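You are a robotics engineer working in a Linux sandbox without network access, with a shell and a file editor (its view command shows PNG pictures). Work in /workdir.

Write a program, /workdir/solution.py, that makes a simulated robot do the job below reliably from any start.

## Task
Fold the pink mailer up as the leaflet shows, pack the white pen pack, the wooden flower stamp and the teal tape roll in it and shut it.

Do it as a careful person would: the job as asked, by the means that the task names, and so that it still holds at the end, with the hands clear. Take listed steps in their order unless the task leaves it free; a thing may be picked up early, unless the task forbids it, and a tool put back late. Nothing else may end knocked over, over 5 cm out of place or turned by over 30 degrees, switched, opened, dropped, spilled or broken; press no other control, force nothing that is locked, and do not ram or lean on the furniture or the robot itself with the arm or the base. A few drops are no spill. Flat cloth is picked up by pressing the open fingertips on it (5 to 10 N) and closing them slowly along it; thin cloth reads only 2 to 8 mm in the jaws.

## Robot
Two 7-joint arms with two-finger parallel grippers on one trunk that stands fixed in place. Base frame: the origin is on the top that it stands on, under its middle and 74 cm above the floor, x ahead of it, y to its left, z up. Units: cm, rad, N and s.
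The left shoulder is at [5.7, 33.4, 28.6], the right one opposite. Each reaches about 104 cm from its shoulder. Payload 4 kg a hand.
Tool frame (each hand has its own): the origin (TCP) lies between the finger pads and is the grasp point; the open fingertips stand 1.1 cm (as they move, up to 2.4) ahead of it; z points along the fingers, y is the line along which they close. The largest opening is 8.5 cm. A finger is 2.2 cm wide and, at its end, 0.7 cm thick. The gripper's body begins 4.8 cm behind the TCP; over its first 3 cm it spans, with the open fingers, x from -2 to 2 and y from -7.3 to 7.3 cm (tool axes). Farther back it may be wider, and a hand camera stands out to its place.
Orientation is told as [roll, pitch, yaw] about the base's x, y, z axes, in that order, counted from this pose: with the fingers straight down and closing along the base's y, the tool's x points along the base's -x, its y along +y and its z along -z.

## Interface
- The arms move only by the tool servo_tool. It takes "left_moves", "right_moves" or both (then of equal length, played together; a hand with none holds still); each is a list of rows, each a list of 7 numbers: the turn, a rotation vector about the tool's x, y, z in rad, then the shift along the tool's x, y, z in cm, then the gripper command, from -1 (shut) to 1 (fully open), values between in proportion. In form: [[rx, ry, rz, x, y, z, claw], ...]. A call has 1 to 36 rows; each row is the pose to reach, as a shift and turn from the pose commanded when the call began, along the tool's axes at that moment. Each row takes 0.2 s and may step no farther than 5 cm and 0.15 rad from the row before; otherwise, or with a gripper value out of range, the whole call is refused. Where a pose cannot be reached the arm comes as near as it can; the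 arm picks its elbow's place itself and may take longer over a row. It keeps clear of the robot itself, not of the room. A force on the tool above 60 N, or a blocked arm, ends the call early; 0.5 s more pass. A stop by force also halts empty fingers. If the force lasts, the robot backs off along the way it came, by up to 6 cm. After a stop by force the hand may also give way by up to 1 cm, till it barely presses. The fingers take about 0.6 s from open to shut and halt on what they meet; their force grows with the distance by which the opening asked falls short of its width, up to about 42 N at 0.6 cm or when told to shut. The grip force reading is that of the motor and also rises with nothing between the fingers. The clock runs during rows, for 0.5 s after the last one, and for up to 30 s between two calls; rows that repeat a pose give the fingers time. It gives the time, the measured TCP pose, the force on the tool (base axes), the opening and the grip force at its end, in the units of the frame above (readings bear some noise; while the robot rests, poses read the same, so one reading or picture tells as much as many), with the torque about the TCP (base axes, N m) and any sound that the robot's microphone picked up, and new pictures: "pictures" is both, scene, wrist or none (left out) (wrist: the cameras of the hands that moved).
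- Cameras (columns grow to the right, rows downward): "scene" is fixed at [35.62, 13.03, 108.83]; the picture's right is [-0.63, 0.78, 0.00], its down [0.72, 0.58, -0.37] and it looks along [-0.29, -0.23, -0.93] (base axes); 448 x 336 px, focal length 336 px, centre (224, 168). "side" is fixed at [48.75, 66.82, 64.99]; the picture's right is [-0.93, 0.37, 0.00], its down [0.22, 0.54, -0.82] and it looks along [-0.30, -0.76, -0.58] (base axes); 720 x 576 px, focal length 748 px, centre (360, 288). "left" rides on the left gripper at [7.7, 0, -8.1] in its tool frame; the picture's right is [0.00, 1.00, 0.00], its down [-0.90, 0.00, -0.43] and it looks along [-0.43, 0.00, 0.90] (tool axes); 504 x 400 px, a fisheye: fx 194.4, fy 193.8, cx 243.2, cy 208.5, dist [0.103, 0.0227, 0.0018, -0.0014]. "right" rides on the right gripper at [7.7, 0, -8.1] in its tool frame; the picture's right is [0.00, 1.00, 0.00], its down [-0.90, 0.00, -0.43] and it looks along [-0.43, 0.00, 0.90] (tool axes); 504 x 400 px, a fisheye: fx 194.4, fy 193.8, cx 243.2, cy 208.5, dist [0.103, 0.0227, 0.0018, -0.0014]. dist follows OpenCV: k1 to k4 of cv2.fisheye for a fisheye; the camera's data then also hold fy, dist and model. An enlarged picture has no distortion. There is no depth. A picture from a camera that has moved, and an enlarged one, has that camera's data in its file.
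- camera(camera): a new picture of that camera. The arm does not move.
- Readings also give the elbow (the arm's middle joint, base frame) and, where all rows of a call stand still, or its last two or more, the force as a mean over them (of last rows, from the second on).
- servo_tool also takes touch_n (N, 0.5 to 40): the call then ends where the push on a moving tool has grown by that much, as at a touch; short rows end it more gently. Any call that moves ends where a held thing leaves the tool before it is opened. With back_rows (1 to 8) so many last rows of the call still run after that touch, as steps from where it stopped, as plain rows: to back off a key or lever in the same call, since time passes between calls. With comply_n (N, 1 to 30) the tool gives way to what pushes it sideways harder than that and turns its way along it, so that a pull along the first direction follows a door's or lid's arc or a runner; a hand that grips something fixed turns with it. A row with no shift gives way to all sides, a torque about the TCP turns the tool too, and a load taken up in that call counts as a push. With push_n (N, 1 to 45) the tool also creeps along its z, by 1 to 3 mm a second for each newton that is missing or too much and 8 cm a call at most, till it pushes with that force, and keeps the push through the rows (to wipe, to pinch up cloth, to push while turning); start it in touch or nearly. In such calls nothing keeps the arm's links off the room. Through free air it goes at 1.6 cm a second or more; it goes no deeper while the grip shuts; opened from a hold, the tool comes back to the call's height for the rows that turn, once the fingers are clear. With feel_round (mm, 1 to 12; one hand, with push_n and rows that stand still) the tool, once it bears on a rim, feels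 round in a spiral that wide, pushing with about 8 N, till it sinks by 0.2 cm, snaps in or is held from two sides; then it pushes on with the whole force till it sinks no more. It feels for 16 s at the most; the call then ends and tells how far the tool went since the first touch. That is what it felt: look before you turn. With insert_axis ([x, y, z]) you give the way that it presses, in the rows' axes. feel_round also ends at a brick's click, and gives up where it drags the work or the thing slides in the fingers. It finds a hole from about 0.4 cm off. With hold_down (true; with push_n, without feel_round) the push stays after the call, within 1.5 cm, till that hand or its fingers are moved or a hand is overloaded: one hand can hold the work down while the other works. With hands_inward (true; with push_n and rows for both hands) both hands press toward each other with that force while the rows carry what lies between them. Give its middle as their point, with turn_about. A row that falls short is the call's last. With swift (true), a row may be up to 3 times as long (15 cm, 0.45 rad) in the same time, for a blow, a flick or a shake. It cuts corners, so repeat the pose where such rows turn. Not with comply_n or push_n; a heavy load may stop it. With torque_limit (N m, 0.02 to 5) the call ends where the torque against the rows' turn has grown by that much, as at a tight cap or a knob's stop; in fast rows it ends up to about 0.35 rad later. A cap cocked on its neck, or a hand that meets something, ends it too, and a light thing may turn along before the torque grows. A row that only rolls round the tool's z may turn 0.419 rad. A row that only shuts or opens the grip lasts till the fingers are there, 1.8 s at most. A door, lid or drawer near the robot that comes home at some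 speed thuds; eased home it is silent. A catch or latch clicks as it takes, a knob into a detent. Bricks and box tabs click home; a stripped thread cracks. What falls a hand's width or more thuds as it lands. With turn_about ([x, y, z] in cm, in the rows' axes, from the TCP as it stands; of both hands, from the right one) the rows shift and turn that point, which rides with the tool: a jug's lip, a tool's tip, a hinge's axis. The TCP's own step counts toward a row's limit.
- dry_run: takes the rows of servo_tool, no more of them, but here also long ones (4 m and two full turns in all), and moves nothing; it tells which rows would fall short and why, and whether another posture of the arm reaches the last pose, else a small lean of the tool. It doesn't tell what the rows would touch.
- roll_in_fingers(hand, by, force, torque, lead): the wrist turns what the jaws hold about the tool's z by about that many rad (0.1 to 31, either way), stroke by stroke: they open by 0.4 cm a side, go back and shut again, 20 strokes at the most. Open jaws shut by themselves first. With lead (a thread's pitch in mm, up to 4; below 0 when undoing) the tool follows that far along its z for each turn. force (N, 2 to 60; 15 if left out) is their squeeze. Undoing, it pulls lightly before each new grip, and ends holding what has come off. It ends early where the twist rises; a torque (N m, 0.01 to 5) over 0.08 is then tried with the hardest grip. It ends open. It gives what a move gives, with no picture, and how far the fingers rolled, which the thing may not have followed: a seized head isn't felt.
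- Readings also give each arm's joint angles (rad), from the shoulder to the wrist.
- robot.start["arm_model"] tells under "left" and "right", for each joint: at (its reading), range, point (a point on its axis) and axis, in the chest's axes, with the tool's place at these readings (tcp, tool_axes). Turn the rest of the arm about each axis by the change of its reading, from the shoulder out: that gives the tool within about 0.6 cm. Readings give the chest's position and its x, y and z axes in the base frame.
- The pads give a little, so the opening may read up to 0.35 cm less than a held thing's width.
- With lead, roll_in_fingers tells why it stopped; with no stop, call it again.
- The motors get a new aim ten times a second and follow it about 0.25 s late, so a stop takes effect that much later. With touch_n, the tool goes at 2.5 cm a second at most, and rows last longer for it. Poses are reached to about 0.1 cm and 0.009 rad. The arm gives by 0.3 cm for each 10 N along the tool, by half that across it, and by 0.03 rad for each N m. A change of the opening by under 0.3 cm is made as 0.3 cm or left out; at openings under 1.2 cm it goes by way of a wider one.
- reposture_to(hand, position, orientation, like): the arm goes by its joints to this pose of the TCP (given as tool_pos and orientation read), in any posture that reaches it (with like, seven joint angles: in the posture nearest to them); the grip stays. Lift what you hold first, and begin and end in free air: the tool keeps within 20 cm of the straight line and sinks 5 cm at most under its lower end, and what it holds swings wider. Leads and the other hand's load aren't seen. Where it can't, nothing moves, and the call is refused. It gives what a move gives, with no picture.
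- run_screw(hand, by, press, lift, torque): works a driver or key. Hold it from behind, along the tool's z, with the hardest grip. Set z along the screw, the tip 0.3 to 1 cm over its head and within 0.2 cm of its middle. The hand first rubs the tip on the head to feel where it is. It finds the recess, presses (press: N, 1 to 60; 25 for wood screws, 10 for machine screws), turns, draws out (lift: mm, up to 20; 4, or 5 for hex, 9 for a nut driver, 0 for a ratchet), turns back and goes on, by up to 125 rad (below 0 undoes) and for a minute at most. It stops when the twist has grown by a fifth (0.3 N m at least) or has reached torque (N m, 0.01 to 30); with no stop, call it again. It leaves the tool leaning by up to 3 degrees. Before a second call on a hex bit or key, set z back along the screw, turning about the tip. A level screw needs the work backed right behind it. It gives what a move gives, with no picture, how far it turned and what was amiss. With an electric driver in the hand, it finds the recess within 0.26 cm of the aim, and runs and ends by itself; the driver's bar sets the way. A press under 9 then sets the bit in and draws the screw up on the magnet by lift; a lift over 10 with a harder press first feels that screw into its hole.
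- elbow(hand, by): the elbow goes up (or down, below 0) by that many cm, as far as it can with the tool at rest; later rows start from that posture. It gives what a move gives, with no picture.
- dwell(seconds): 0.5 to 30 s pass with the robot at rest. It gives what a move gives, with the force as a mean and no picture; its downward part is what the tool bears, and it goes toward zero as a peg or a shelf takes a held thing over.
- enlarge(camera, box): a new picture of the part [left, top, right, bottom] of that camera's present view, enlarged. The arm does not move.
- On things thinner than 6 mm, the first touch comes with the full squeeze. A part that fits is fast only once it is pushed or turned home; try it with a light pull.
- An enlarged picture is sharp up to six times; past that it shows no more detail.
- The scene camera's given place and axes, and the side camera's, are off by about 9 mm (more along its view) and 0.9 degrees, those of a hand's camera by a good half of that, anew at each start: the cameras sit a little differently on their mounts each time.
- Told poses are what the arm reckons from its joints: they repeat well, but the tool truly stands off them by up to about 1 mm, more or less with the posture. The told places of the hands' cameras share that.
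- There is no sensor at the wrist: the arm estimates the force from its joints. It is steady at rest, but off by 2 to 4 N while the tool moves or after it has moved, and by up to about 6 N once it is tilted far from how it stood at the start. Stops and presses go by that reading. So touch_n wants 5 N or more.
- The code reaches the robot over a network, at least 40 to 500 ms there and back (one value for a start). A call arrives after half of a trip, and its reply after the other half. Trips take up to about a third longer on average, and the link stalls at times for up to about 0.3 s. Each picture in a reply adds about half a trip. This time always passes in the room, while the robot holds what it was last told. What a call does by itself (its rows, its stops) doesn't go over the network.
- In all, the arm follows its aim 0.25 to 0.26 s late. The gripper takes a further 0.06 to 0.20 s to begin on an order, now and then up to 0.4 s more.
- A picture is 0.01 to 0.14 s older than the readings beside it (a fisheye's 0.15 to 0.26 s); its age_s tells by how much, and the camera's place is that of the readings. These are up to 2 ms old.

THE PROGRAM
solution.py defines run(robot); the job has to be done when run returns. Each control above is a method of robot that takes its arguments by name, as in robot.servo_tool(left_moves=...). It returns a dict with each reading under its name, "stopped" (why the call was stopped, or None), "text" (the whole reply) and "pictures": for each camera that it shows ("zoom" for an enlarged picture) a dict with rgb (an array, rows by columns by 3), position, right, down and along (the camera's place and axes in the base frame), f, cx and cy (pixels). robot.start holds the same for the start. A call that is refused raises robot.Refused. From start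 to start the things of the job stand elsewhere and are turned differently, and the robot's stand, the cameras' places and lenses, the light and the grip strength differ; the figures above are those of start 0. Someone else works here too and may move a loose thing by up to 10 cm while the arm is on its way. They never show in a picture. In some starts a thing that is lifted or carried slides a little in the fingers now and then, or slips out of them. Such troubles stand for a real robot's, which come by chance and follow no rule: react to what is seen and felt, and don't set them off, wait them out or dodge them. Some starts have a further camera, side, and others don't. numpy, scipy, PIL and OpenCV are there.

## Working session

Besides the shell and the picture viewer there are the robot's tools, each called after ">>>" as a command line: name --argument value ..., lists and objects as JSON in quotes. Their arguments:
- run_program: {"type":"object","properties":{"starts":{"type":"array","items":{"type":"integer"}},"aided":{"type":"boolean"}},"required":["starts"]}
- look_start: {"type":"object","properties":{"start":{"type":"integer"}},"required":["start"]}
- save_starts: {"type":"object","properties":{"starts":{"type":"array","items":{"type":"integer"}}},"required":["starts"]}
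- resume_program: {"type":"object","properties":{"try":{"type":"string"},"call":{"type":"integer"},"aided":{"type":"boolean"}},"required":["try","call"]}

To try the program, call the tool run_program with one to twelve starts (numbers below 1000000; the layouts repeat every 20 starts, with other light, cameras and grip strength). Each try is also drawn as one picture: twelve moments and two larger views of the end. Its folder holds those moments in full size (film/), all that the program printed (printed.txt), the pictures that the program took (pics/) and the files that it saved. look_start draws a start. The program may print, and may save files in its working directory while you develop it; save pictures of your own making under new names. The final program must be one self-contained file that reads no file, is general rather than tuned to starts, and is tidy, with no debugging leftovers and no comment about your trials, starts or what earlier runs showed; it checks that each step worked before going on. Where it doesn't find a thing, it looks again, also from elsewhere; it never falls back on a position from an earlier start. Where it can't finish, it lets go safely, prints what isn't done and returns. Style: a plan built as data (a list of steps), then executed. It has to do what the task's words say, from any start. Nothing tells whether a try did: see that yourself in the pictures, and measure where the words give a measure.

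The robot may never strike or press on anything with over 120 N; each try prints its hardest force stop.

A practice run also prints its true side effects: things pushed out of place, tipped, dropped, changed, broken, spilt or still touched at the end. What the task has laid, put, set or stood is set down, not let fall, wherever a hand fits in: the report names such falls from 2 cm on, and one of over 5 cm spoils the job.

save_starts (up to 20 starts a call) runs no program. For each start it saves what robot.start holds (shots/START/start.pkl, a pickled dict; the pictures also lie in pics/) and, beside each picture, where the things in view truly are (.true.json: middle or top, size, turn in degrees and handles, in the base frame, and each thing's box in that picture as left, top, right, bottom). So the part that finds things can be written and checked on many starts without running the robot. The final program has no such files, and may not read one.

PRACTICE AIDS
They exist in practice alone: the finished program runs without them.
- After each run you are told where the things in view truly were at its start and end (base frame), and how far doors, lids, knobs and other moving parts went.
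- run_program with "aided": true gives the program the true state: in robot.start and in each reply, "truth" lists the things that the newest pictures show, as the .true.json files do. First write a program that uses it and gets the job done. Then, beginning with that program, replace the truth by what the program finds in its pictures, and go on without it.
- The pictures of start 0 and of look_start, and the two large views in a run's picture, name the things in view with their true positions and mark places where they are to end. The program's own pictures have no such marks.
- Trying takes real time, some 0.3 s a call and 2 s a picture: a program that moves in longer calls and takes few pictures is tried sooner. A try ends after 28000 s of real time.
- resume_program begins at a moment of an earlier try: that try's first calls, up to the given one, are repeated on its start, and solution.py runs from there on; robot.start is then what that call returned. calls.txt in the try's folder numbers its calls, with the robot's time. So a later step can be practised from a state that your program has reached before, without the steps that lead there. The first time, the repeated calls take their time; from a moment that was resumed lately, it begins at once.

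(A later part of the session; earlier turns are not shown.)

>>> run_program --starts '[411810,422831,433852,444873,455894,466915,477936,488957,499978,510999]'

```text
start 411810: the program ran to its end; ended at 654 s after 487 calls; force stops 0; side effects: none; picture: runs/086_start411810/film.png
truly, at the start (base frame, cm): pink mailer middle [24.8, -22.1, 0.2], turned 107.0 degrees; white pen pack middle [7.7, 16.7, 1.8], turned 90.0 degrees; pink mailer inside top [24.4, -22.2, 0.3], turned 107.0 degrees; wooden flower stamp middle [20.5, 14.8, 1.8], turned -180.0 degrees; teal tape roll middle [28.2, 18.3, 1.7], turned 90.0 degrees; pink mailer left front ear middle [36.4, -30.3, 0.2], turned to -0.0 degrees (shut 90.0, open 0.0); pink mailer front wall middle [33.1, -19.5, 0.2], turned to -0.0 degrees (shut 90.0, open 0.0); pink mailer left outer wall middle [28.6, -34.5, 0.2], turned to -0.0 degrees (shut 90.0, open 0.0); pink mailer left wall top middle [29.8, -38.3, 0.2], turned to 0.0 degrees (shut 90.0, open 0.0); pink mailer left inner wall middle [30.9, -42.0, 0.2], turned to 0.0 degrees (shut 90.0, open 0.0); pink mailer left back ear middle [19.8, -35.4, 0.2], turned to 0.0 degrees (shut 90.0, open 0.0); pink mailer right front ear middle [29.7, -8.7, 0.2], turned to -0.0 degrees (shut 90.0, open 0.0); order board middle [15.7, 16.7, 0.5], turned 90.0 degrees; pink mailer back wall middle [16.3, -24.7, 0.2], turned to -0.0 degrees (shut 90.0, open 0.0); pink mailer right inner wall middle [18.6, -2.1, 0.2], turned to 0.0 degrees (shut 90.0, open 0.0); pink mailer right wall top middle [19.8, -5.8, 0.2], turned to 0.0 degrees (shut 90.0, open 0.0)
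truly, at the end (base frame, cm): pink mailer middle [26.1, -7.9, 0.2], turned 104.0 degrees; white pen pack middle [27.9, -7.3, 1.2], turned 14.0 degrees; pink mailer inside top [25.7, -8.0, 0.3], turned 104.0 degrees; wooden flower stamp middle [22.4, -5.4, 1.2], turned -165.0 degrees; teal tape roll middle [24.3, -12.1, 1.1], turned 88.0 degrees; pink mailer right wall top middle [23.9, 0.8, 7.5], turned to 88.1 degrees (shut 90.0, open 0.0); pink mailer right front ear middle [26.7, 1.5, 3.7], turned to 89.5 degrees (shut 90.0, open 0.0); pink mailer right lid wing middle [23.9, 0.0, 4.7], turned to 89.2 degrees (shut 90.0, open 0.0); pink mailer right outer wall middle [23.8, 1.1, 3.8], turned to 89.6 degrees (shut 90.0, open 0.0); pink mailer right inner wall middle [24.0, 0.4, 3.9], turned to 91.3 degrees (shut 90.0, open 0.0); pink mailer right back ear middle [21.2, 0.1, 3.6], turned to 89.5 degrees (shut 90.0, open 0.0); pink mailer left wall top middle [28.3, -16.7, 7.4], turned to 93.9 degrees (shut 90.0, open 0.0); pink mailer lid middle [26.1, -7.9, 7.3], turned to 90.2 degrees (shut 90.0, open 0.0); pink mailer tuck flap middle [30.9, -6.7, 3.9], turned to 89.4 degrees (shut 90.0, open 0.0); pink mailer front wall middle [31.2, -6.7, 3.8], turned to 89.3 degrees (shut 90.0, open 0.0); pink mailer left front ear middle [31.2, -16.0, 3.7], turned to 89.5 degrees (shut 90.0, open 0.0)
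truly, parts that move: pink mailer left front ear turns from 90 (shut) to 0 (open) degrees: -0 at the start, -0.1 to 157.4 on the way, 89.5 at the end; pink mailer front wall turns from 90 (shut) to 0 (open) degrees: -0 at the start, -6.5 to 90.4 on the way, 89.3 at the end; pink mailer left outer wall turns from 90 (shut) to 0 (open) degrees: -0 at the start, -0 to 90.4 on the way, 89.6 at the end; pink mailer left wall top turns from 90 (shut) to 0 (open) degrees: 0 at the start, 0 to 99.1 on the way, 93.9 at the end; pink mailer left inner wall turns from 90 (shut) to 0 (open) degrees: 0 at the start, 0 to 109.3 on the way, 85.5 at the end; pink mailer left back ear turns from 90 (shut) to 0 (open) degrees: 0 at the start, -30.3 to 159.7 on the way, 89.5 at the end; pink mailer right front ear turns from 90 (shut) to 0 (open) degrees: -0 at the start, -0 to 158 on the way, 89.5 at the end; pink mailer back wall turns from 90 (shut) to 0 (open) degrees: -0 at the start, -0 to 147.9 on the way, 91 at the end
Trying again: the wing stands out
The mailer is folded, packed and shut.

start 422831: the program ran to its end; ended at 624 s after 469 calls; force stops 0; side effects: none; picture: runs/086_start422831/film.png
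truly, at the start (base frame, cm): pink mailer middle [20.1, -20.8, 0.2], turned 69.0 degrees; white pen pack middle [8.3, 15.1, 1.8], turned 96.0 degrees; pink mailer inside top [19.7, -20.7, 0.3], turned 69.0 degrees; wooden flower stamp middle [21.3, 14.5, 1.8], turned -174.0 degrees; teal tape roll middle [28.5, 18.9, 1.7], turned 96.0 degrees; pink mailer right inner wall middle [27.5, -1.3, 0.2], turned to 0.0 degrees (shut 90.0, open 0.0); pink mailer right front ear middle [32.2, -13.3, 0.2], turned to -0.0 degrees (shut 90.0, open 0.0); pink mailer front wall middle [28.3, -23.9, 0.2], turned to -0.0 degrees (shut 90.0, open 0.0); pink mailer right wall top middle [26.1, -4.9, 0.2], turned to 0.0 degrees (shut 90.0, open 0.0); order board middle [16.3, 16.0, 0.5], turned 96.0 degrees; pink mailer left front ear middle [24.2, -34.4, 0.2], turned to -0.0 degrees (shut 90.0, open 0.0); pink mailer right outer wall middle [24.7, -8.7, 0.2], turned to -0.0 degrees (shut 90.0, open 0.0); pink mailer right back ear middle [16.0, -7.2, 0.2], turned to 0.0 degrees (shut 90.0, open 0.0); pink mailer left outer wall middle [15.5, -33.0, 0.2], turned to -0.0 degrees (shut 90.0, open 0.0)
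truly, at the end (base frame, cm): pink mailer middle [26.1, -7.8, 0.2], turned 104.0 degrees; white pen pack middle [27.8, -7.4, 1.2], turned -166.0 degrees; pink mailer inside top [25.7, -7.9, 0.3], turned 104.0 degrees; wooden flower stamp middle [22.5, -5.2, 1.2], turned -165.0 degrees; teal tape roll middle [24.3, -11.9, 1.1], turned 95.0 degrees; pink mailer right wall top middle [23.9, 0.9, 7.5], turned to 85.8 degrees (shut 90.0, open 0.0); pink mailer right front ear middle [26.7, 1.6, 3.7], turned to 89.5 degrees (shut 90.0, open 0.0); pink mailer right lid wing middle [23.9, 0.1, 4.6], turned to 89.9 degrees (shut 90.0, open 0.0); pink mailer right outer wall middle [23.8, 1.3, 3.8], turned to 89.6 degrees (shut 90.0, open 0.0); pink mailer right inner wall middle [24.0, 0.6, 3.9], turned to 93.6 degrees (shut 90.0, open 0.0); pink mailer right back ear middle [21.2, 0.2, 3.6], turned to 89.5 degrees (shut 90.0, open 0.0); pink mailer left wall top middle [28.2, -16.6, 7.4], turned to 93.2 degrees (shut 90.0, open 0.0); pink mailer lid middle [26.0, -7.8, 7.3], turned to 90.5 degrees (shut 90.0, open 0.0); pink mailer tuck flap middle [30.8, -6.6, 3.9], turned to 89.1 degrees (shut 90.0, open 0.0); pink mailer front wall middle [31.1, -6.6, 3.8], turned to 89.3 degrees (shut 90.0, open 0.0); pink mailer left front ear middle [31.0, -15.9, 3.7], turned to 89.9 degrees (shut 90.0, open 0.0)
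truly, parts that move: pink mailer right inner wall turns from 90 (shut) to 0 (open) degrees: 0 at the start, 0 to 110 on the way, 93.6 at the end; pink mailer right front ear turns from 90 (shut) to 0 (open) degrees: -0 at the start, -0 to 158.6 on the way, 89.5 at the end; pink mailer front wall turns from 90 (shut) to 0 (open) degrees: -0 at the start, -7.2 to 90.5 on the way, 89.3 at the end; pink mailer right wall top turns from 90 (shut) to 0 (open) degrees: 0 at the start, 0 to 91.5 on the way, 85.8 at the end; pink mailer left front ear turns from 90 (shut) to 0 (open) degrees: -0 at the start, -0.1 to 157.5 on the way, 89.9 at the end; pink mailer right outer wall turns from 90 (shut) to 0 (open) degrees: -0 at the start, -0 to 90.4 on the way, 89.6 at the end; pink mailer right back ear turns from 90 (shut) to 0 (open) degrees: 0 at the start, -28.2 to 155.7 on the way, 89.5 at the end; pink mailer left outer wall turns from 90 (shut) to 0 (open) degrees: -0 at the start, -0 to 90.4 on the way, 89.7 at the end
The mailer is folded, packed and shut.

start 433852: the program ran to its end; ended at 709 s after 469 calls; force stops 0; side effects: none; picture: runs/086_start433852/film.png
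truly, at the start (base frame, cm): pink mailer middle [19.3, -5.6, 0.2], turned 23.0 degrees; white pen pack middle [58.1, 21.6, 1.8], turned -110.0 degrees; pink mailer inside top [19.2, -5.2, 0.3], turned 23.0 degrees; wooden flower stamp middle [46.7, 27.7, 1.8], turned -20.0 degrees; teal tape roll middle [38.3, 27.0, 1.7], turned -109.0 degrees; order board middle [50.6, 24.3, 0.5], turned -110.0 degrees; yellow t-shirt middle [26.4, 45.7, 2.2], its own corners (two of the hem, then the upper outer ends) [[31.6, 43.8, 0.3], [25.7, 45.6, 0.2], [28.5, 52.4, 0.1], [21.4, 34.5, 0.1]], the middle of its top edge [20.7, 46.5, 0.2], 22% lying open; pink mailer right front ear middle [33.1, -9.1, 0.2], turned to -0.0 degrees (shut 90.0, open 0.0); pink mailer right wall top middle [35.0, 1.1, 0.2], turned to 0.0 degrees (shut 90.0, open 0.0); pink mailer right outer wall middle [31.3, -0.5, 0.2], turned to -0.0 degrees (shut 90.0, open 0.0); pink mailer right inner wall middle [38.5, 2.6, 0.2], turned to 0.0 degrees (shut 90.0, open 0.0); pink mailer right back ear middle [26.3, 6.8, 0.2], turned to 0.0 degrees (shut 90.0, open 0.0); pink mailer front wall middle [22.8, -13.7, 0.2], turned to -0.0 degrees (shut 90.0, open 0.0); pink mailer right lid wing middle [22.5, 14.6, 0.2], turned to 0.0 degrees (shut 90.0, open 0.0); pink mailer back wall middle [15.9, 2.5, 0.2], turned to -0.0 degrees (shut 90.0, open 0.0); pink mailer left front ear middle [12.4, -18.0, 0.2], turned to -0.0 degrees (shut 90.0, open 0.0)
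truly, at the end (base frame, cm): pink mailer middle [26.1, -8.1, 0.2], turned 104.0 degrees; white pen pack middle [27.7, -7.4, 1.2], turned -166.0 degrees; pink mailer inside top [25.7, -8.2, 0.3], turned 104.0 degrees; wooden flower stamp middle [22.7, -5.4, 1.2], turned 14.0 degrees; teal tape roll middle [24.1, -12.1, 1.1], turned -143.0 degrees; pink mailer right wall top middle [23.9, 0.7, 7.5], turned to 86.0 degrees (shut 90.0, open 0.0); pink mailer right front ear middle [26.7, 1.4, 3.7], turned to 89.5 degrees (shut 90.0, open 0.0); pink mailer right lid wing middle [23.9, -0.2, 4.6], turned to 89.9 degrees (shut 90.0, open 0.0); pink mailer right outer wall middle [23.8, 1.0, 3.8], turned to 89.6 degrees (shut 90.0, open 0.0); pink mailer right inner wall middle [24.0, 0.3, 3.9], turned to 93.5 degrees (shut 90.0, open 0.0); pink mailer right back ear middle [21.2, 0.0, 3.6], turned to 89.5 degrees (shut 90.0, open 0.0); pink mailer left wall top middle [28.4, -16.8, 7.4], turned to 91.6 degrees (shut 90.0, open 0.0); pink mailer lid middle [26.1, -8.1, 7.3], turned to 90.9 degrees (shut 90.0, open 0.0); pink mailer left front ear middle [31.2, -16.1, 3.7], turned to 89.7 degrees (shut 90.0, open 0.0); pink mailer front wall middle [31.2, -6.8, 3.8], turned to 89.4 degrees (shut 90.0, open 0.0); pink mailer tuck flap middle [30.9, -6.9, 3.8], turned to 88.8 degrees (shut 90.0, open 0.0)
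truly, parts that move: pink mailer right front ear turns from 90 (shut) to 0 (open) degrees: -0 at the start, -0 to 153.1 on the way, 89.5 at the end; pink mailer right wall top turns from 90 (shut) to 0 (open) degrees: 0 at the start, 0 to 91.1 on the way, 86 at the end; pink mailer right outer wall turns from 90 (shut) to 0 (open) degrees: -0 at the start, -0 to 90.3 on the way, 89.6 at the end; pink mailer right inner wall turns from 90 (shut) to 0 (open) degrees: 0 at the start, 0 to 109.1 on the way, 93.5 at the end; pink mailer right back ear turns from 90 (shut) to 0 (open) degrees: 0 at the start, -27.9 to 157.4 on the way, 89.5 at the end; pink mailer front wall turns from 90 (shut) to 0 (open) degrees: -0 at the start, -7.6 to 90.5 on the way, 89.4 at the end; pink mailer right lid wing turns from 90 (shut) to 0 (open) degrees: 0 at the start, 0 to 155.8 on the way, 89.9 at the end; pink mailer back wall turns from 90 (shut) to 0 (open) degrees: -0 at the start, -0 to 147.3 on the way, 90.9 at the end
The mailer is folded, packed and shut.

start 444873: the program ran to its end; ended at 650 s after 490 calls; force stops 0; side effects: none; picture: runs/086_start444873/film.png
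truly, at the start (base frame, cm): pink mailer middle [20.3, -19.9, 0.2], turned 94.0 degrees; white pen pack middle [7.0, 14.7, 1.8], turned 90.0 degrees; pink mailer inside top [19.9, -19.9, 0.3], turned 94.0 degrees; wooden flower stamp middle [19.8, 12.7, 1.8], turned 180.0 degrees; teal tape roll middle [27.5, 16.2, 1.7], turned 90.0 degrees; pink mailer left front ear middle [29.6, -30.6, 0.2], turned to -0.0 degrees (shut 90.0, open 0.0); pink mailer front wall middle [29.0, -19.3, 0.2], turned to -0.0 degrees (shut 90.0, open 0.0); pink mailer right front ear middle [28.2, -8.1, 0.2], turned to -0.0 degrees (shut 90.0, open 0.0); pink mailer left outer wall middle [21.1, -32.9, 0.2], turned to -0.0 degrees (shut 90.0, open 0.0); pink mailer left wall top middle [21.4, -36.8, 0.2], turned to 0.0 degrees (shut 90.0, open 0.0); pink mailer left inner wall middle [21.6, -40.7, 0.2], turned to 0.0 degrees (shut 90.0, open 0.0); pink mailer right outer wall middle [19.5, -6.9, 0.2], turned to -0.0 degrees (shut 90.0, open 0.0); pink mailer left back ear middle [12.4, -31.7, 0.2], turned to 0.0 degrees (shut 90.0, open 0.0); pink mailer right wall top middle [19.2, -2.9, 0.2], turned to 0.0 degrees (shut 90.0, open 0.0); pink mailer right inner wall middle [19.0, 1.0, 0.2], turned to 0.0 degrees (shut 90.0, open 0.0); pink mailer back wall middle [11.5, -20.4, 0.2], turned to -0.0 degrees (shut 90.0, open 0.0)
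truly, at the end (base frame, cm): pink mailer middle [25.9, -7.9, 0.2], turned 104.0 degrees; white pen pack middle [27.9, -7.8, 1.2], turned -166.0 degrees; pink mailer inside top [25.5, -8.0, 0.3], turned 104.0 degrees; wooden flower stamp middle [22.5, -5.2, 1.2], turned -166.0 degrees; teal tape roll middle [24.0, -12.0, 1.1], turned 81.0 degrees; pink mailer right wall top middle [23.7, 0.8, 7.5], turned to 86.7 degrees (shut 90.0, open 0.0); pink mailer right front ear middle [26.6, 1.5, 3.7], turned to 89.5 degrees (shut 90.0, open 0.0); pink mailer right lid wing middle [23.7, 0.0, 4.6], turned to 90.2 degrees (shut 90.0, open 0.0); pink mailer right outer wall middle [23.7, 1.2, 3.8], turned to 89.6 degrees (shut 90.0, open 0.0); pink mailer right inner wall middle [23.8, 0.5, 3.9], turned to 92.7 degrees (shut 90.0, open 0.0); pink mailer right back ear middle [21.0, 0.2, 3.6], turned to 89.5 degrees (shut 90.0, open 0.0); pink mailer lid middle [25.9, -7.9, 7.3], turned to 90.8 degrees (shut 90.0, open 0.0); pink mailer left wall top middle [28.1, -16.7, 7.4], turned to 93.2 degrees (shut 90.0, open 0.0); pink mailer front wall middle [30.9, -6.7, 3.8], turned to 89.3 degrees (shut 90.0, open 0.0); pink mailer tuck flap middle [30.7, -6.7, 3.8], turned to 88.8 degrees (shut 90.0, open 0.0); pink mailer left front ear middle [30.9, -16.0, 3.7], turned to 89.8 degrees (shut 90.0, open 0.0)
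truly, parts that move: pink mailer left front ear turns from 90 (shut) to 0 (open) degrees: -0 at the start, -0.1 to 157.6 on the way, 89.8 at the end; pink mailer front wall turns from 90 (shut) to 0 (open) degrees: -0 at the start, -7.2 to 90.5 on the way, 89.3 at the end; pink mailer right front ear turns from 90 (shut) to 0 (open) degrees: -0 at the start, -0 to 158.9 on the way, 89.5 at the end; pink mailer left outer wall turns from 90 (shut) to 0 (open) degrees: -0 at the start, -0 to 90.4 on the way, 89.7 at the end; pink mailer left wall top turns from 90 (shut) to 0 (open) degrees: 0 at the start, 0 to 98.5 on the way, 93.2 at the end; pink mailer left inner wall turns from 90 (shut) to 0 (open) degrees: 0 at the start, 0 to 109.1 on the way, 86.2 at the end; pink mailer right outer wall turns from 90 (shut) to 0 (open) degrees: -0 at the start, -0 to 90.4 on the way, 89.6 at the end; pink mailer left back ear turns from 90 (shut) to 0 (open) degrees: 0 at the start, -34.6 to 160.2 on the way, 89.9 at the end
Trying again: the finger is not under the wall
The mailer is folded, packed and shut.

start 455894: the program ran to its end; ended at 572 s after 468 calls; force stops 0; side effects: none; picture: runs/086_start455894/film.png
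truly, at the start (base frame, cm): pink mailer middle [25.5, -20.0, 0.2], turned 112.0 degrees; white pen pack middle [7.4, 19.3, 1.8], turned 80.0 degrees; pink mailer inside top [25.1, -20.1, 0.3], turned 112.0 degrees; wooden flower stamp middle [19.7, 15.2, 1.8], turned 170.0 degrees; teal tape roll middle [27.9, 17.4, 1.7], turned 80.0 degrees; pink mailer left front ear middle [37.7, -27.1, 0.2], turned to -0.0 degrees (shut 90.0, open 0.0); pink mailer front wall middle [33.6, -16.7, 0.2], turned to -0.0 degrees (shut 90.0, open 0.0); pink mailer left outer wall middle [30.4, -32.0, 0.2], turned to -0.0 degrees (shut 90.0, open 0.0); pink mailer left wall top middle [31.9, -35.7, 0.2], turned to 0.0 degrees (shut 90.0, open 0.0); pink mailer left inner wall middle [33.4, -39.3, 0.2], turned to 0.0 degrees (shut 90.0, open 0.0); pink mailer right front ear middle [29.2, -6.3, 0.2], turned to -0.0 degrees (shut 90.0, open 0.0); pink mailer left back ear middle [21.7, -33.7, 0.2], turned to 0.0 degrees (shut 90.0, open 0.0); order board middle [15.3, 18.0, 0.5], turned 80.0 degrees; pink mailer back wall middle [17.3, -23.3, 0.2], turned to -0.0 degrees (shut 90.0, open 0.0); pink mailer right outer wall middle [20.5, -8.0, 0.2], turned to -0.0 degrees (shut 90.0, open 0.0); pink mailer right inner wall middle [17.5, -0.7, 0.2], turned to 0.0 degrees (shut 90.0, open 0.0)
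truly, at the end (base frame, cm): pink mailer middle [25.9, -8.0, 0.2], turned 104.0 degrees; white pen pack middle [27.6, -7.3, 1.2], turned -166.0 degrees; wooden flower stamp middle [22.6, -5.4, 1.2], turned -167.0 degrees; teal tape roll middle [24.1, -12.0, 1.1], turned 82.0 degrees; pink mailer right wall top middle [23.8, 0.8, 7.5], turned to 86.1 degrees (shut 90.0, open 0.0); pink mailer right front ear middle [26.6, 1.5, 3.7], turned to 89.5 degrees (shut 90.0, open 0.0); pink mailer right lid wing middle [23.8, -0.1, 4.7], turned to 90.5 degrees (shut 90.0, open 0.0); pink mailer right outer wall middle [23.7, 1.1, 3.8], turned to 89.6 degrees (shut 90.0, open 0.0); pink mailer right inner wall middle [23.9, 0.4, 3.9], turned to 93.4 degrees (shut 90.0, open 0.0); pink mailer left wall top middle [28.1, -16.7, 7.4], turned to 92.6 degrees (shut 90.0, open 0.0); pink mailer lid middle [25.9, -8.0, 7.3], turned to 90.4 degrees (shut 90.0, open 0.0); pink mailer tuck flap middle [30.7, -6.8, 3.9], turned to 89.3 degrees (shut 90.0, open 0.0); pink mailer front wall middle [31.0, -6.7, 3.8], turned to 89.3 degrees (shut 90.0, open 0.0); pink mailer left front ear middle [30.9, -16.0, 3.7], turned to 89.7 degrees (shut 90.0, open 0.0); pink mailer left outer wall middle [28.2, -17.0, 3.8], turned to 89.6 degrees (shut 90.0, open 0.0); pink mailer left lid wing middle [27.7, -16.0, 4.7], turned to 89.3 degrees (shut 90.0, open 0.0)
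truly, parts that move: pink mailer left front ear turns from 90 (shut) to 0 (open) degrees: -0 at the start, -0.1 to 154.9 on the way, 89.7 at the end; pink mailer front wall turns from 90 (shut) to 0 (open) degrees: -0 at the start, -7.3 to 91 on the way, 89.3 at the end; pink mailer left outer wall turns from 90 (shut) to 0 (open) degrees: -0 at the start, -0 to 90.3 on the way, 89.6 at the end; pink mailer left wall top turns from 90 (shut) to 0 (open) degrees: 0 at the start, 0 to 98.3 on the way, 92.6 at the end; pink mailer left inner wall turns from 90 (shut) to 0 (open) degrees: 0 at the start, 0 to 108.7 on the way, 86.8 at the end; pink mailer right front ear turns from 90 (shut) to 0 (open) degrees: -0 at the start, -0 to 157.1 on the way, 89.5 at the end; pink mailer left back ear turns from 90 (shut) to 0 (open) degrees: 0 at the start, -28.7 to 161.6 on the way, 89.9 at the end; pink mailer back wall turns from 90 (shut) to 0 (open) degrees: -0 at the start, -0 to 147.5 on the way, 91 at the end
The mailer is folded, packed and shut.

start 466915: the program ran to its end; ended at 685 s after 466 calls; force stops 0; side effects: none; picture: runs/086_start466915/film.png
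truly, at the start (base frame, cm): pink mailer middle [24.4, -12.3, 0.2], turned 27.0 degrees; white pen pack middle [39.1, 27.5, 1.8], turned 50.0 degrees; pink mailer inside top [24.2, -11.9, 0.3], turned 27.0 degrees; wooden flower stamp middle [47.7, 17.8, 1.8], turned 140.0 degrees; teal tape roll middle [55.8, 15.6, 1.7], turned 50.0 degrees; pink mailer right front ear middle [38.3, -14.9, 0.2], turned to -0.0 degrees (shut 90.0, open 0.0); pink mailer right wall top middle [39.5, -4.6, 0.2], turned to 0.0 degrees (shut 90.0, open 0.0); pink mailer right outer wall middle [36.0, -6.4, 0.2], turned to -0.0 degrees (shut 90.0, open 0.0); pink mailer right inner wall middle [43.0, -2.9, 0.2], turned to 0.0 degrees (shut 90.0, open 0.0); order board middle [45.2, 22.4, 0.5], turned 50.0 degrees; pink mailer front wall middle [28.3, -20.1, 0.2], turned to -0.0 degrees (shut 90.0, open 0.0); pink mailer right back ear middle [30.5, 0.5, 0.2], turned to 0.0 degrees (shut 90.0, open 0.0); pink mailer right lid wing middle [26.2, 8.1, 0.2], turned to 0.0 degrees (shut 90.0, open 0.0); pink mailer back wall middle [20.4, -4.4, 0.2], turned to -0.0 degrees (shut 90.0, open 0.0); yellow t-shirt middle [26.4, 45.8, 2.2], its own corners (two of the hem, then the upper outer ends) [[31.6, 43.9, 0.3], [25.7, 45.6, 0.2], [28.4, 52.4, 0.1], [21.4, 34.5, 0.1]], the middle of its top edge [20.7, 46.5, 0.2], 22% lying open; pink mailer left front ear middle [18.2, -25.1, 0.2], turned to -0.0 degrees (shut 90.0, open 0.0)
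truly, at the end (base frame, cm): pink mailer middle [26.1, -8.0, 0.2], turned 104.0 degrees; white pen pack middle [27.9, -7.4, 1.2], turned 14.0 degrees; pink mailer inside top [25.7, -8.1, 0.3], turned 104.0 degrees; wooden flower stamp middle [22.6, -5.4, 1.2], turned -166.0 degrees; teal tape roll middle [24.3, -12.0, 1.1], turned 36.0 degrees; pink mailer right wall top middle [23.9, 0.8, 7.5], turned to 86.1 degrees (shut 90.0, open 0.0); pink mailer right front ear middle [26.7, 1.5, 3.7], turned to 89.5 degrees (shut 90.0, open 0.0); pink mailer right lid wing middle [23.9, 0.0, 4.7], turned to 89.2 degrees (shut 90.0, open 0.0); pink mailer right outer wall middle [23.8, 1.1, 3.8], turned to 89.6 degrees (shut 90.0, open 0.0); pink mailer right inner wall middle [24.0, 0.4, 3.9], turned to 93.3 degrees (shut 90.0, open 0.0); pink mailer right back ear middle [21.2, 0.1, 3.6], turned to 89.5 degrees (shut 90.0, open 0.0); pink mailer left wall top middle [28.3, -16.7, 7.4], turned to 93.2 degrees (shut 90.0, open 0.0); pink mailer lid middle [26.1, -8.0, 7.3], turned to 90.3 degrees (shut 90.0, open 0.0); pink mailer tuck flap middle [30.9, -6.8, 3.9], turned to 89.3 degrees (shut 90.0, open 0.0); pink mailer left front ear middle [31.1, -16.0, 3.7], turned to 89.8 degrees (shut 90.0, open 0.0); pink mailer front wall middle [31.1, -6.7, 3.8], turned to 89.3 degrees (shut 90.0, open 0.0)
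truly, parts that move: pink mailer right front ear turns from 90 (shut) to 0 (open) degrees: -0 at the start, -0 to 158.3 on the way, 89.5 at the end; pink mailer right wall top turns from 90 (shut) to 0 (open) degrees: 0 at the start, 0 to 92.2 on the way, 86.1 at the end; pink mailer right outer wall turns from 90 (shut) to 0 (open) degrees: -0 at the start, -0 to 90.4 on the way, 89.6 at the end; pink mailer right inner wall turns from 90 (shut) to 0 (open) degrees: 0 at the start, 0 to 102.9 on the way, 93.3 at the end; pink mailer front wall turns from 90 (shut) to 0 (open) degrees: -0 at the start, -7.1 to 90.3 on the way, 89.3 at the end; pink mailer right back ear turns from 90 (shut) to 0 (open) degrees: 0 at the start, -28.1 to 153.4 on the way, 89.5 at the end; pink mailer right lid wing turns from 90 (shut) to 0 (open) degrees: 0 at the start, 0 to 154 on the way, 89.2 at the end; pink mailer back wall turns from 90 (shut) to 0 (open) degrees: -0 at the start, -0 to 147.4 on the way, 91 at the end
The mailer is folded, packed and shut.

start 477936: the program ran to its end; ended at 807 s after 476 calls; force stops 0; side effects: none; picture: runs/086_start477936/film.png
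truly, at the start (base frame, cm): pink mailer middle [21.1, -22.3, 0.2], turned 106.0 degrees; white pen pack middle [8.0, 18.4, 1.8], turned 89.0 degrees; pink mailer inside top [20.7, -22.4, 0.3], turned 106.0 degrees; wooden flower stamp middle [20.8, 16.1, 1.8], turned 179.0 degrees; teal tape roll middle [28.6, 19.4, 1.7], turned 89.0 degrees; pink mailer left front ear middle [32.6, -30.7, 0.2], turned to -0.0 degrees (shut 90.0, open 0.0); pink mailer front wall middle [29.5, -19.8, 0.2], turned to -0.0 degrees (shut 90.0, open 0.0); pink mailer left outer wall middle [24.8, -34.8, 0.2], turned to -0.0 degrees (shut 90.0, open 0.0); pink mailer right front ear middle [26.2, -9.1, 0.2], turned to -0.0 degrees (shut 90.0, open 0.0); pink mailer left wall top middle [25.9, -38.6, 0.2], turned to 0.0 degrees (shut 90.0, open 0.0); pink mailer left inner wall middle [27.0, -42.3, 0.2], turned to 0.0 degrees (shut 90.0, open 0.0); order board middle [16.0, 18.2, 0.5], turned 89.0 degrees
truly, at the end (base frame, cm): pink mailer middle [26.3, -7.7, 0.2], turned 104.0 degrees; white pen pack middle [28.2, -7.2, 1.2], turned 14.0 degrees; wooden flower stamp middle [23.0, -5.4, 1.2], turned -166.0 degrees; teal tape roll middle [24.9, -12.0, 1.1], turned 81.0 degrees; pink mailer right wall top middle [24.1, 1.1, 7.5], turned to 90.0 degrees (shut 90.0, open 0.0); pink mailer right front ear middle [26.9, 1.8, 3.7], turned to 89.5 degrees (shut 90.0, open 0.0); pink mailer right outer wall middle [24.0, 1.4, 3.8], turned to 89.6 degrees (shut 90.0, open 0.0); pink mailer right lid wing middle [24.1, 0.1, 4.6], turned to 91.6 degrees (shut 90.0, open 0.0); pink mailer right inner wall middle [24.2, 0.7, 3.9], turned to 89.5 degrees (shut 90.0, open 0.0); pink mailer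 right back ear middle [21.4, 0.4, 3.6], turned to 89.5 degrees (shut 90.0, open 0.0); pink mailer lid middle [26.3, -7.7, 7.2], turned to 91.5 degrees (shut 90.0, open 0.0); pink mailer left wall top middle [28.5, -16.4, 7.4], turned to 91.1 degrees (shut 90.0, open 0.0); pink mailer front wall middle [31.3, -6.4, 3.8], turned to 89.4 degrees (shut 90.0, open 0.0); pink mailer tuck flap middle [31.1, -6.5, 3.7], turned to 88.1 degrees (shut 90.0, open 0.0); pink mailer left front ear middle [31.4, -15.7, 3.7], turned to 89.6 degrees (shut 90.0, open 0.0); pink mailer left outer wall middle [28.6, -16.7, 3.8], turned to 89.6 degrees (shut 90.0, open 0.0)
truly, parts that move: pink mailer left front ear turns from 90 (shut) to 0 (open) degrees: -0 at the start, -0 to 156.2 on the way, 89.6 at the end; pink mailer front wall turns from 90 (shut) to 0 (open) degrees: -0 at the start, -5.8 to 90.6 on the way, 89.4 at the end; pink mailer left outer wall turns from 90 (shut) to 0 (open) degrees: -0 at the start, -0 to 90.4 on the way, 89.6 at the end; pink mailer right front ear turns from 90 (shut) to 0 (open) degrees: -0 at the start, -0 to 161.5 on the way, 89.5 at the end; pink mailer left wall top turns from 90 (shut) to 0 (open) degrees: 0 at the start, 0 to 98.5 on the way, 91.1 at the end; pink mailer left inner wall turns from 90 (shut) to 0 (open) degrees: 0 at the start, 0 to 109.9 on the way, 88.4 at the end; pink mailer left back ear turns from 90 (shut) to 0 (open) degrees: 0 at the start, -36.3 to 158.5 on the way, 89.7 at the end; pink mailer back wall turns from 90 (shut) to 0 (open) degrees: -0 at the start, -0 to 149.2 on the way, 91 at the end
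The mailer is folded, packed and shut.

start 488957: the program ran to its end; ended at 552 s after 477 calls; force stops 0; side effects: none; picture: runs/086_start488957/film.png
truly, at the start (base frame, cm): pink mailer middle [24.4, -18.8, 0.2], turned 120.0 degrees; white pen pack middle [7.4, 19.0, 1.8], turned 85.0 degrees; pink mailer inside top [24.0, -19.0, 0.3], turned 120.0 degrees; wooden flower stamp middle [19.9, 15.8, 1.8], turned 175.0 degrees; teal tape roll middle [27.9, 18.6, 1.7], turned 85.0 degrees; pink mailer left front ear middle [37.5, -24.2, 0.2], turned to -0.0 degrees (shut 90.0, open 0.0); pink mailer left wall top middle [32.8, -33.5, 0.2], turned to 0.0 degrees (shut 90.0, open 0.0); pink mailer left outer wall middle [30.8, -30.0, 0.2], turned to -0.0 degrees (shut 90.0, open 0.0); pink mailer front wall middle [32.0, -14.4, 0.2], turned to -0.0 degrees (shut 90.0, open 0.0); pink mailer left inner wall middle [34.7, -36.9, 0.2], turned to 0.0 degrees (shut 90.0, open 0.0); pink mailer left back ear middle [22.5, -32.8, 0.2], turned to 0.0 degrees (shut 90.0, open 0.0); pink mailer right front ear middle [26.3, -4.7, 0.2], turned to -0.0 degrees (shut 90.0, open 0.0); order board middle [15.4, 18.3, 0.5], turned 85.0 degrees; pink mailer back wall middle [16.7, -23.1, 0.2], turned to -0.0 degrees (shut 90.0, open 0.0)
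truly, at the end (base frame, cm): pink mailer middle [26.0, -7.8, 0.2], turned 104.0 degrees; white pen pack middle [28.0, -7.8, 1.2], turned -166.0 degrees; wooden flower stamp middle [22.4, -5.5, 1.2], turned -166.0 degrees; teal tape roll middle [24.4, -12.0, 1.1], turned 81.0 degrees; pink mailer right wall top middle [23.8, 1.0, 7.5], turned to 87.4 degrees (shut 90.0, open 0.0); pink mailer right front ear middle [26.6, 1.7, 3.7], turned to 89.5 degrees (shut 90.0, open 0.0); pink mailer right lid wing middle [23.8, 0.2, 4.6], turned to 89.2 degrees (shut 90.0, open 0.0); pink mailer right outer wall middle [23.7, 1.3, 3.8], turned to 89.6 degrees (shut 90.0, open 0.0); pink mailer right back ear middle [21.1, 0.3, 3.6], turned to 89.5 degrees (shut 90.0, open 0.0); pink mailer lid middle [25.9, -7.8, 7.3], turned to 90.6 degrees (shut 90.0, open 0.0); pink mailer left wall top middle [28.1, -16.5, 7.4], turned to 93.2 degrees (shut 90.0, open 0.0); pink mailer tuck flap middle [30.7, -6.6, 3.9], turned to 89.1 degrees (shut 90.0, open 0.0); pink mailer front wall middle [31.0, -6.5, 3.8], turned to 89.3 degrees (shut 90.0, open 0.0); pink mailer left front ear middle [31.0, -15.8, 3.7], turned to 89.5 degrees (shut 90.0, open 0.0); pink mailer left outer wall middle [28.2, -16.9, 3.8], turned to 89.6 degrees (shut 90.0, open 0.0); pink mailer left lid wing middle [27.7, -15.8, 4.6], turned to 89.2 degrees (shut 90.0, open 0.0)
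truly, parts that move: pink mailer left front ear turns from 90 (shut) to 0 (open) degrees: -0 at the start, -0.1 to 155.3 on the way, 89.5 at the end; pink mailer left wall top turns from 90 (shut) to 0 (open) degrees: 0 at the start, 0 to 98.3 on the way, 93.2 at the end; pink mailer left outer wall turns from 90 (shut) to 0 (open) degrees: -0 at the start, -0 to 90.3 on the way, 89.6 at the end; pink mailer front wall turns from 90 (shut) to 0 (open) degrees: -0 at the start, -7.1 to 90.5 on the way, 89.3 at the end; pink mailer left inner wall turns from 90 (shut) to 0 (open) degrees: 0 at the start, 0 to 105.7 on the way, 86.3 at the end; pink mailer left back ear turns from 90 (shut) to 0 (open) degrees: 0 at the start, -33.7 to 160.8 on the way, 89.5 at the end; pink mailer right front ear turns from 90 (shut) to 0 (open) degrees: -0 at the start, -0 to 161.3 on the way, 89.5 at the end; pink mailer back wall turns from 90 (shut) to 0 (open) degrees: -0 at the start, -0 to 148.6 on the way, 91 at the end
The mailer is folded, packed and shut.

start 499978: the program ran to its end; ended at 726 s after 504 calls; force stops 0; side effects: none; picture: runs/086_start499978/film.png
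truly, at the start (base frame, cm): pink mailer middle [19.2, -3.5, 0.2], turned 39.0 degrees; white pen pack middle [54.0, 21.0, 1.8], turned -121.0 degrees; pink mailer inside top [18.9, -3.2, 0.3], turned 39.0 degrees; wooden flower stamp middle [44.1, 29.3, 1.8], turned -31.0 degrees; teal tape roll middle [35.7, 30.3, 1.7], turned -121.0 degrees; pink mailer right front ear middle [33.4, -3.1, 0.2], turned to -0.0 degrees (shut 90.0, open 0.0); pink mailer right wall top middle [32.4, 7.2, 0.2], turned to 0.0 degrees (shut 90.0, open 0.0); pink mailer right outer wall middle [29.3, 4.7, 0.2], turned to -0.0 degrees (shut 90.0, open 0.0); pink mailer right inner wall middle [35.4, 9.7, 0.2], turned to 0.0 degrees (shut 90.0, open 0.0); pink mailer front wall middle [24.7, -10.3, 0.2], turned to -0.0 degrees (shut 90.0, open 0.0); pink mailer right back ear middle [22.5, 10.3, 0.2], turned to 0.0 degrees (shut 90.0, open 0.0); pink mailer back wall middle [13.6, 3.4, 0.2], turned to -0.0 degrees (shut 90.0, open 0.0); order board middle [47.2, 25.1, 0.5], turned -121.0 degrees; pink mailer right lid wing middle [16.7, 16.9, 0.2], turned to 0.0 degrees (shut 90.0, open 0.0); pink mailer left front ear middle [15.9, -17.3, 0.2], turned to -0.0 degrees (shut 90.0, open 0.0); yellow t-shirt middle [26.4, 45.8, 2.2], its own corners (two of the hem, then the upper outer ends) [[31.6, 43.9, 0.3], [25.7, 45.6, 0.2], [28.4, 52.4, 0.1], [21.4, 34.5, 0.1]], the middle of its top edge [20.7, 46.5, 0.2], 22% lying open
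truly, at the end (base frame, cm): pink mailer middle [26.1, -8.0, 0.2], turned 103.0 degrees; white pen pack middle [27.9, -7.7, 1.2], turned -167.0 degrees; pink mailer inside top [25.7, -8.0, 0.3], turned 103.0 degrees; wooden flower stamp middle [22.7, -5.2, 1.2], turned 13.0 degrees; teal tape roll middle [24.1, -11.8, 1.1], turned -151.0 degrees; pink mailer right wall top middle [24.0, 0.8, 7.5], turned to 85.8 degrees (shut 90.0, open 0.0); pink mailer right front ear middle [26.8, 1.5, 3.7], turned to 89.5 degrees (shut 90.0, open 0.0); pink mailer right lid wing middle [24.0, 0.0, 4.6], turned to 90.1 degrees (shut 90.0, open 0.0); pink mailer right outer wall middle [23.9, 1.1, 3.8], turned to 89.6 degrees (shut 90.0, open 0.0); pink mailer right inner wall middle [24.1, 0.5, 3.9], turned to 93.6 degrees (shut 90.0, open 0.0); pink mailer left wall top middle [28.2, -16.7, 7.4], turned to 93.0 degrees (shut 90.0, open 0.0); pink mailer lid middle [26.1, -8.0, 7.3], turned to 90.8 degrees (shut 90.0, open 0.0); pink mailer front wall middle [31.1, -6.7, 3.8], turned to 89.3 degrees (shut 90.0, open 0.0); pink mailer tuck flap middle [30.8, -6.8, 3.8], turned to 88.9 degrees (shut 90.0, open 0.0); pink mailer left front ear middle [31.0, -16.0, 3.7], turned to 89.5 degrees (shut 90.0, open 0.0); pink mailer left outer wall middle [28.2, -17.0, 3.8], turned to 89.6 degrees (shut 90.0, open 0.0)
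truly, parts that move: pink mailer right front ear turns from 90 (shut) to 0 (open) degrees: -0 at the start, -0 to 155.7 on the way, 89.5 at the end; pink mailer right wall top turns from 90 (shut) to 0 (open) degrees: 0 at the start, 0 to 91.8 on the way, 85.8 at the end; pink mailer right outer wall turns from 90 (shut) to 0 (open) degrees: -0 at the start, -0.1 to 90.4 on the way, 89.6 at the end; pink mailer right inner wall turns from 90 (shut) to 0 (open) degrees: 0 at the start, 0 to 109.8 on the way, 93.6 at the end; pink mailer front wall turns from 90 (shut) to 0 (open) degrees: -0 at the start, -7.1 to 90.5 on the way, 89.3 at the end; pink mailer right back ear turns from 90 (shut) to 0 (open) degrees: 0 at the start, -29.8 to 155.4 on the way, 89.5 at the end; pink mailer back wall turns from 90 (shut) to 0 (open) degrees: -0 at the start, -0 to 147.7 on the way, 91 at the end; pink mailer right lid wing turns from 90 (shut) to 0 (open) degrees: 0 at the start, 0 to 155.5 on the way, 90.1 at the end
Trying again: stopped in row 3 (left hand): the held thing left the tool; the commanded pose is now the measured one
The mailer is folded, packed and shut.

start 510999: the program ran to its end; ended at 559 s after 487 calls; force stops 0; side effects: none; picture: runs/086_start510999/film.png
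truly, at the start (base frame, cm): pink mailer middle [21.8, -19.2, 0.2], turned 99.0 degrees; white pen pack middle [7.5, 14.8, 1.8], turned 89.0 degrees; pink mailer inside top [21.4, -19.2, 0.3], turned 99.0 degrees; wooden flower stamp middle [20.2, 12.6, 1.8], turned 179.0 degrees; teal tape roll middle [28.0, 15.9, 1.7], turned 89.0 degrees; pink mailer left front ear middle [32.1, -28.9, 0.2], turned to -0.0 degrees (shut 90.0, open 0.0); pink mailer front wall middle [30.4, -17.8, 0.2], turned to -0.0 degrees (shut 90.0, open 0.0); pink mailer left outer wall middle [23.9, -32.0, 0.2], turned to -0.0 degrees (shut 90.0, open 0.0); pink mailer left wall top middle [24.5, -35.9, 0.2], turned to 0.0 degrees (shut 90.0, open 0.0); pink mailer left inner wall middle [25.1, -39.8, 0.2], turned to 0.0 degrees (shut 90.0, open 0.0); pink mailer right front ear middle [28.5, -6.7, 0.2], turned to -0.0 degrees (shut 90.0, open 0.0); order board middle [15.5, 14.7, 0.5], turned 89.0 degrees; pink mailer left back ear middle [15.0, -31.7, 0.2], turned to 0.0 degrees (shut 90.0, open 0.0); pink mailer right inner wall middle [18.5, 1.4, 0.2], turned to 0.0 degrees (shut 90.0, open 0.0)
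truly, at the end (base frame, cm): pink mailer middle [26.0, -7.8, 0.2], turned 104.0 degrees; white pen pack middle [27.9, -7.6, 1.2], turned -166.0 degrees; pink mailer inside top [25.6, -7.8, 0.3], turned 104.0 degrees; wooden flower stamp middle [22.7, -5.5, 1.2], turned -166.0 degrees; teal tape roll middle [24.4, -12.1, 1.1], turned 81.0 degrees; pink mailer right wall top middle [23.9, 1.0, 7.5], turned to 87.6 degrees (shut 90.0, open 0.0); pink mailer right front ear middle [26.7, 1.7, 3.7], turned to 89.5 degrees (shut 90.0, open 0.0); pink mailer right lid wing middle [23.9, 0.1, 4.6], turned to 90.5 degrees (shut 90.0, open 0.0); pink mailer right outer wall middle [23.8, 1.3, 3.8], turned to 89.6 degrees (shut 90.0, open 0.0); pink mailer right inner wall middle [24.0, 0.6, 3.9], turned to 91.8 degrees (shut 90.0, open 0.0); pink mailer right back ear middle [21.2, 0.3, 3.6], turned to 89.5 degrees (shut 90.0, open 0.0); pink mailer lid middle [26.0, -7.8, 7.3], turned to 91.0 degrees (shut 90.0, open 0.0); pink mailer left wall top middle [28.1, -16.5, 7.4], turned to 92.1 degrees (shut 90.0, open 0.0); pink mailer front wall middle [31.1, -6.5, 3.8], turned to 89.3 degrees (shut 90.0, open 0.0); pink mailer tuck flap middle [30.8, -6.6, 3.8], turned to 88.6 degrees (shut 90.0, open 0.0); pink mailer left front ear middle [31.0, -15.8, 3.7], turned to 89.6 degrees (shut 90.0, open 0.0)
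truly, parts that move: pink mailer left front ear turns from 90 (shut) to 0 (open) degrees: -0 at the start, -0.1 to 154.9 on the way, 89.6 at the end; pink mailer front wall turns from 90 (shut) to 0 (open) degrees: -0 at the start, -6.4 to 90.5 on the way, 89.3 at the end; pink mailer left outer wall turns from 90 (shut) to 0 (open) degrees: -0 at the start, -0 to 90.3 on the way, 89.6 at the end; pink mailer left wall top turns from 90 (shut) to 0 (open) degrees: 0 at the start, 0 to 98.3 on the way, 92.1 at the end; pink mailer left inner wall turns from 90 (shut) to 0 (open) degrees: 0 at the start, 0 to 109.7 on the way, 87.3 at the end; pink mailer right front ear turns from 90 (shut) to 0 (open) degrees: -0 at the start, -0 to 161.6 on the way, 89.5 at the end; pink mailer left back ear turns from 90 (shut) to 0 (open) degrees: 0 at the start, -33.6 to 159.6 on the way, 89.6 at the end; pink mailer right inner wall turns from 90 (shut) to 0 (open) degrees: 0 at the start, 0 to 109.8 on the way, 91.8 at the end
The mailer is folded, packed and shut.
```

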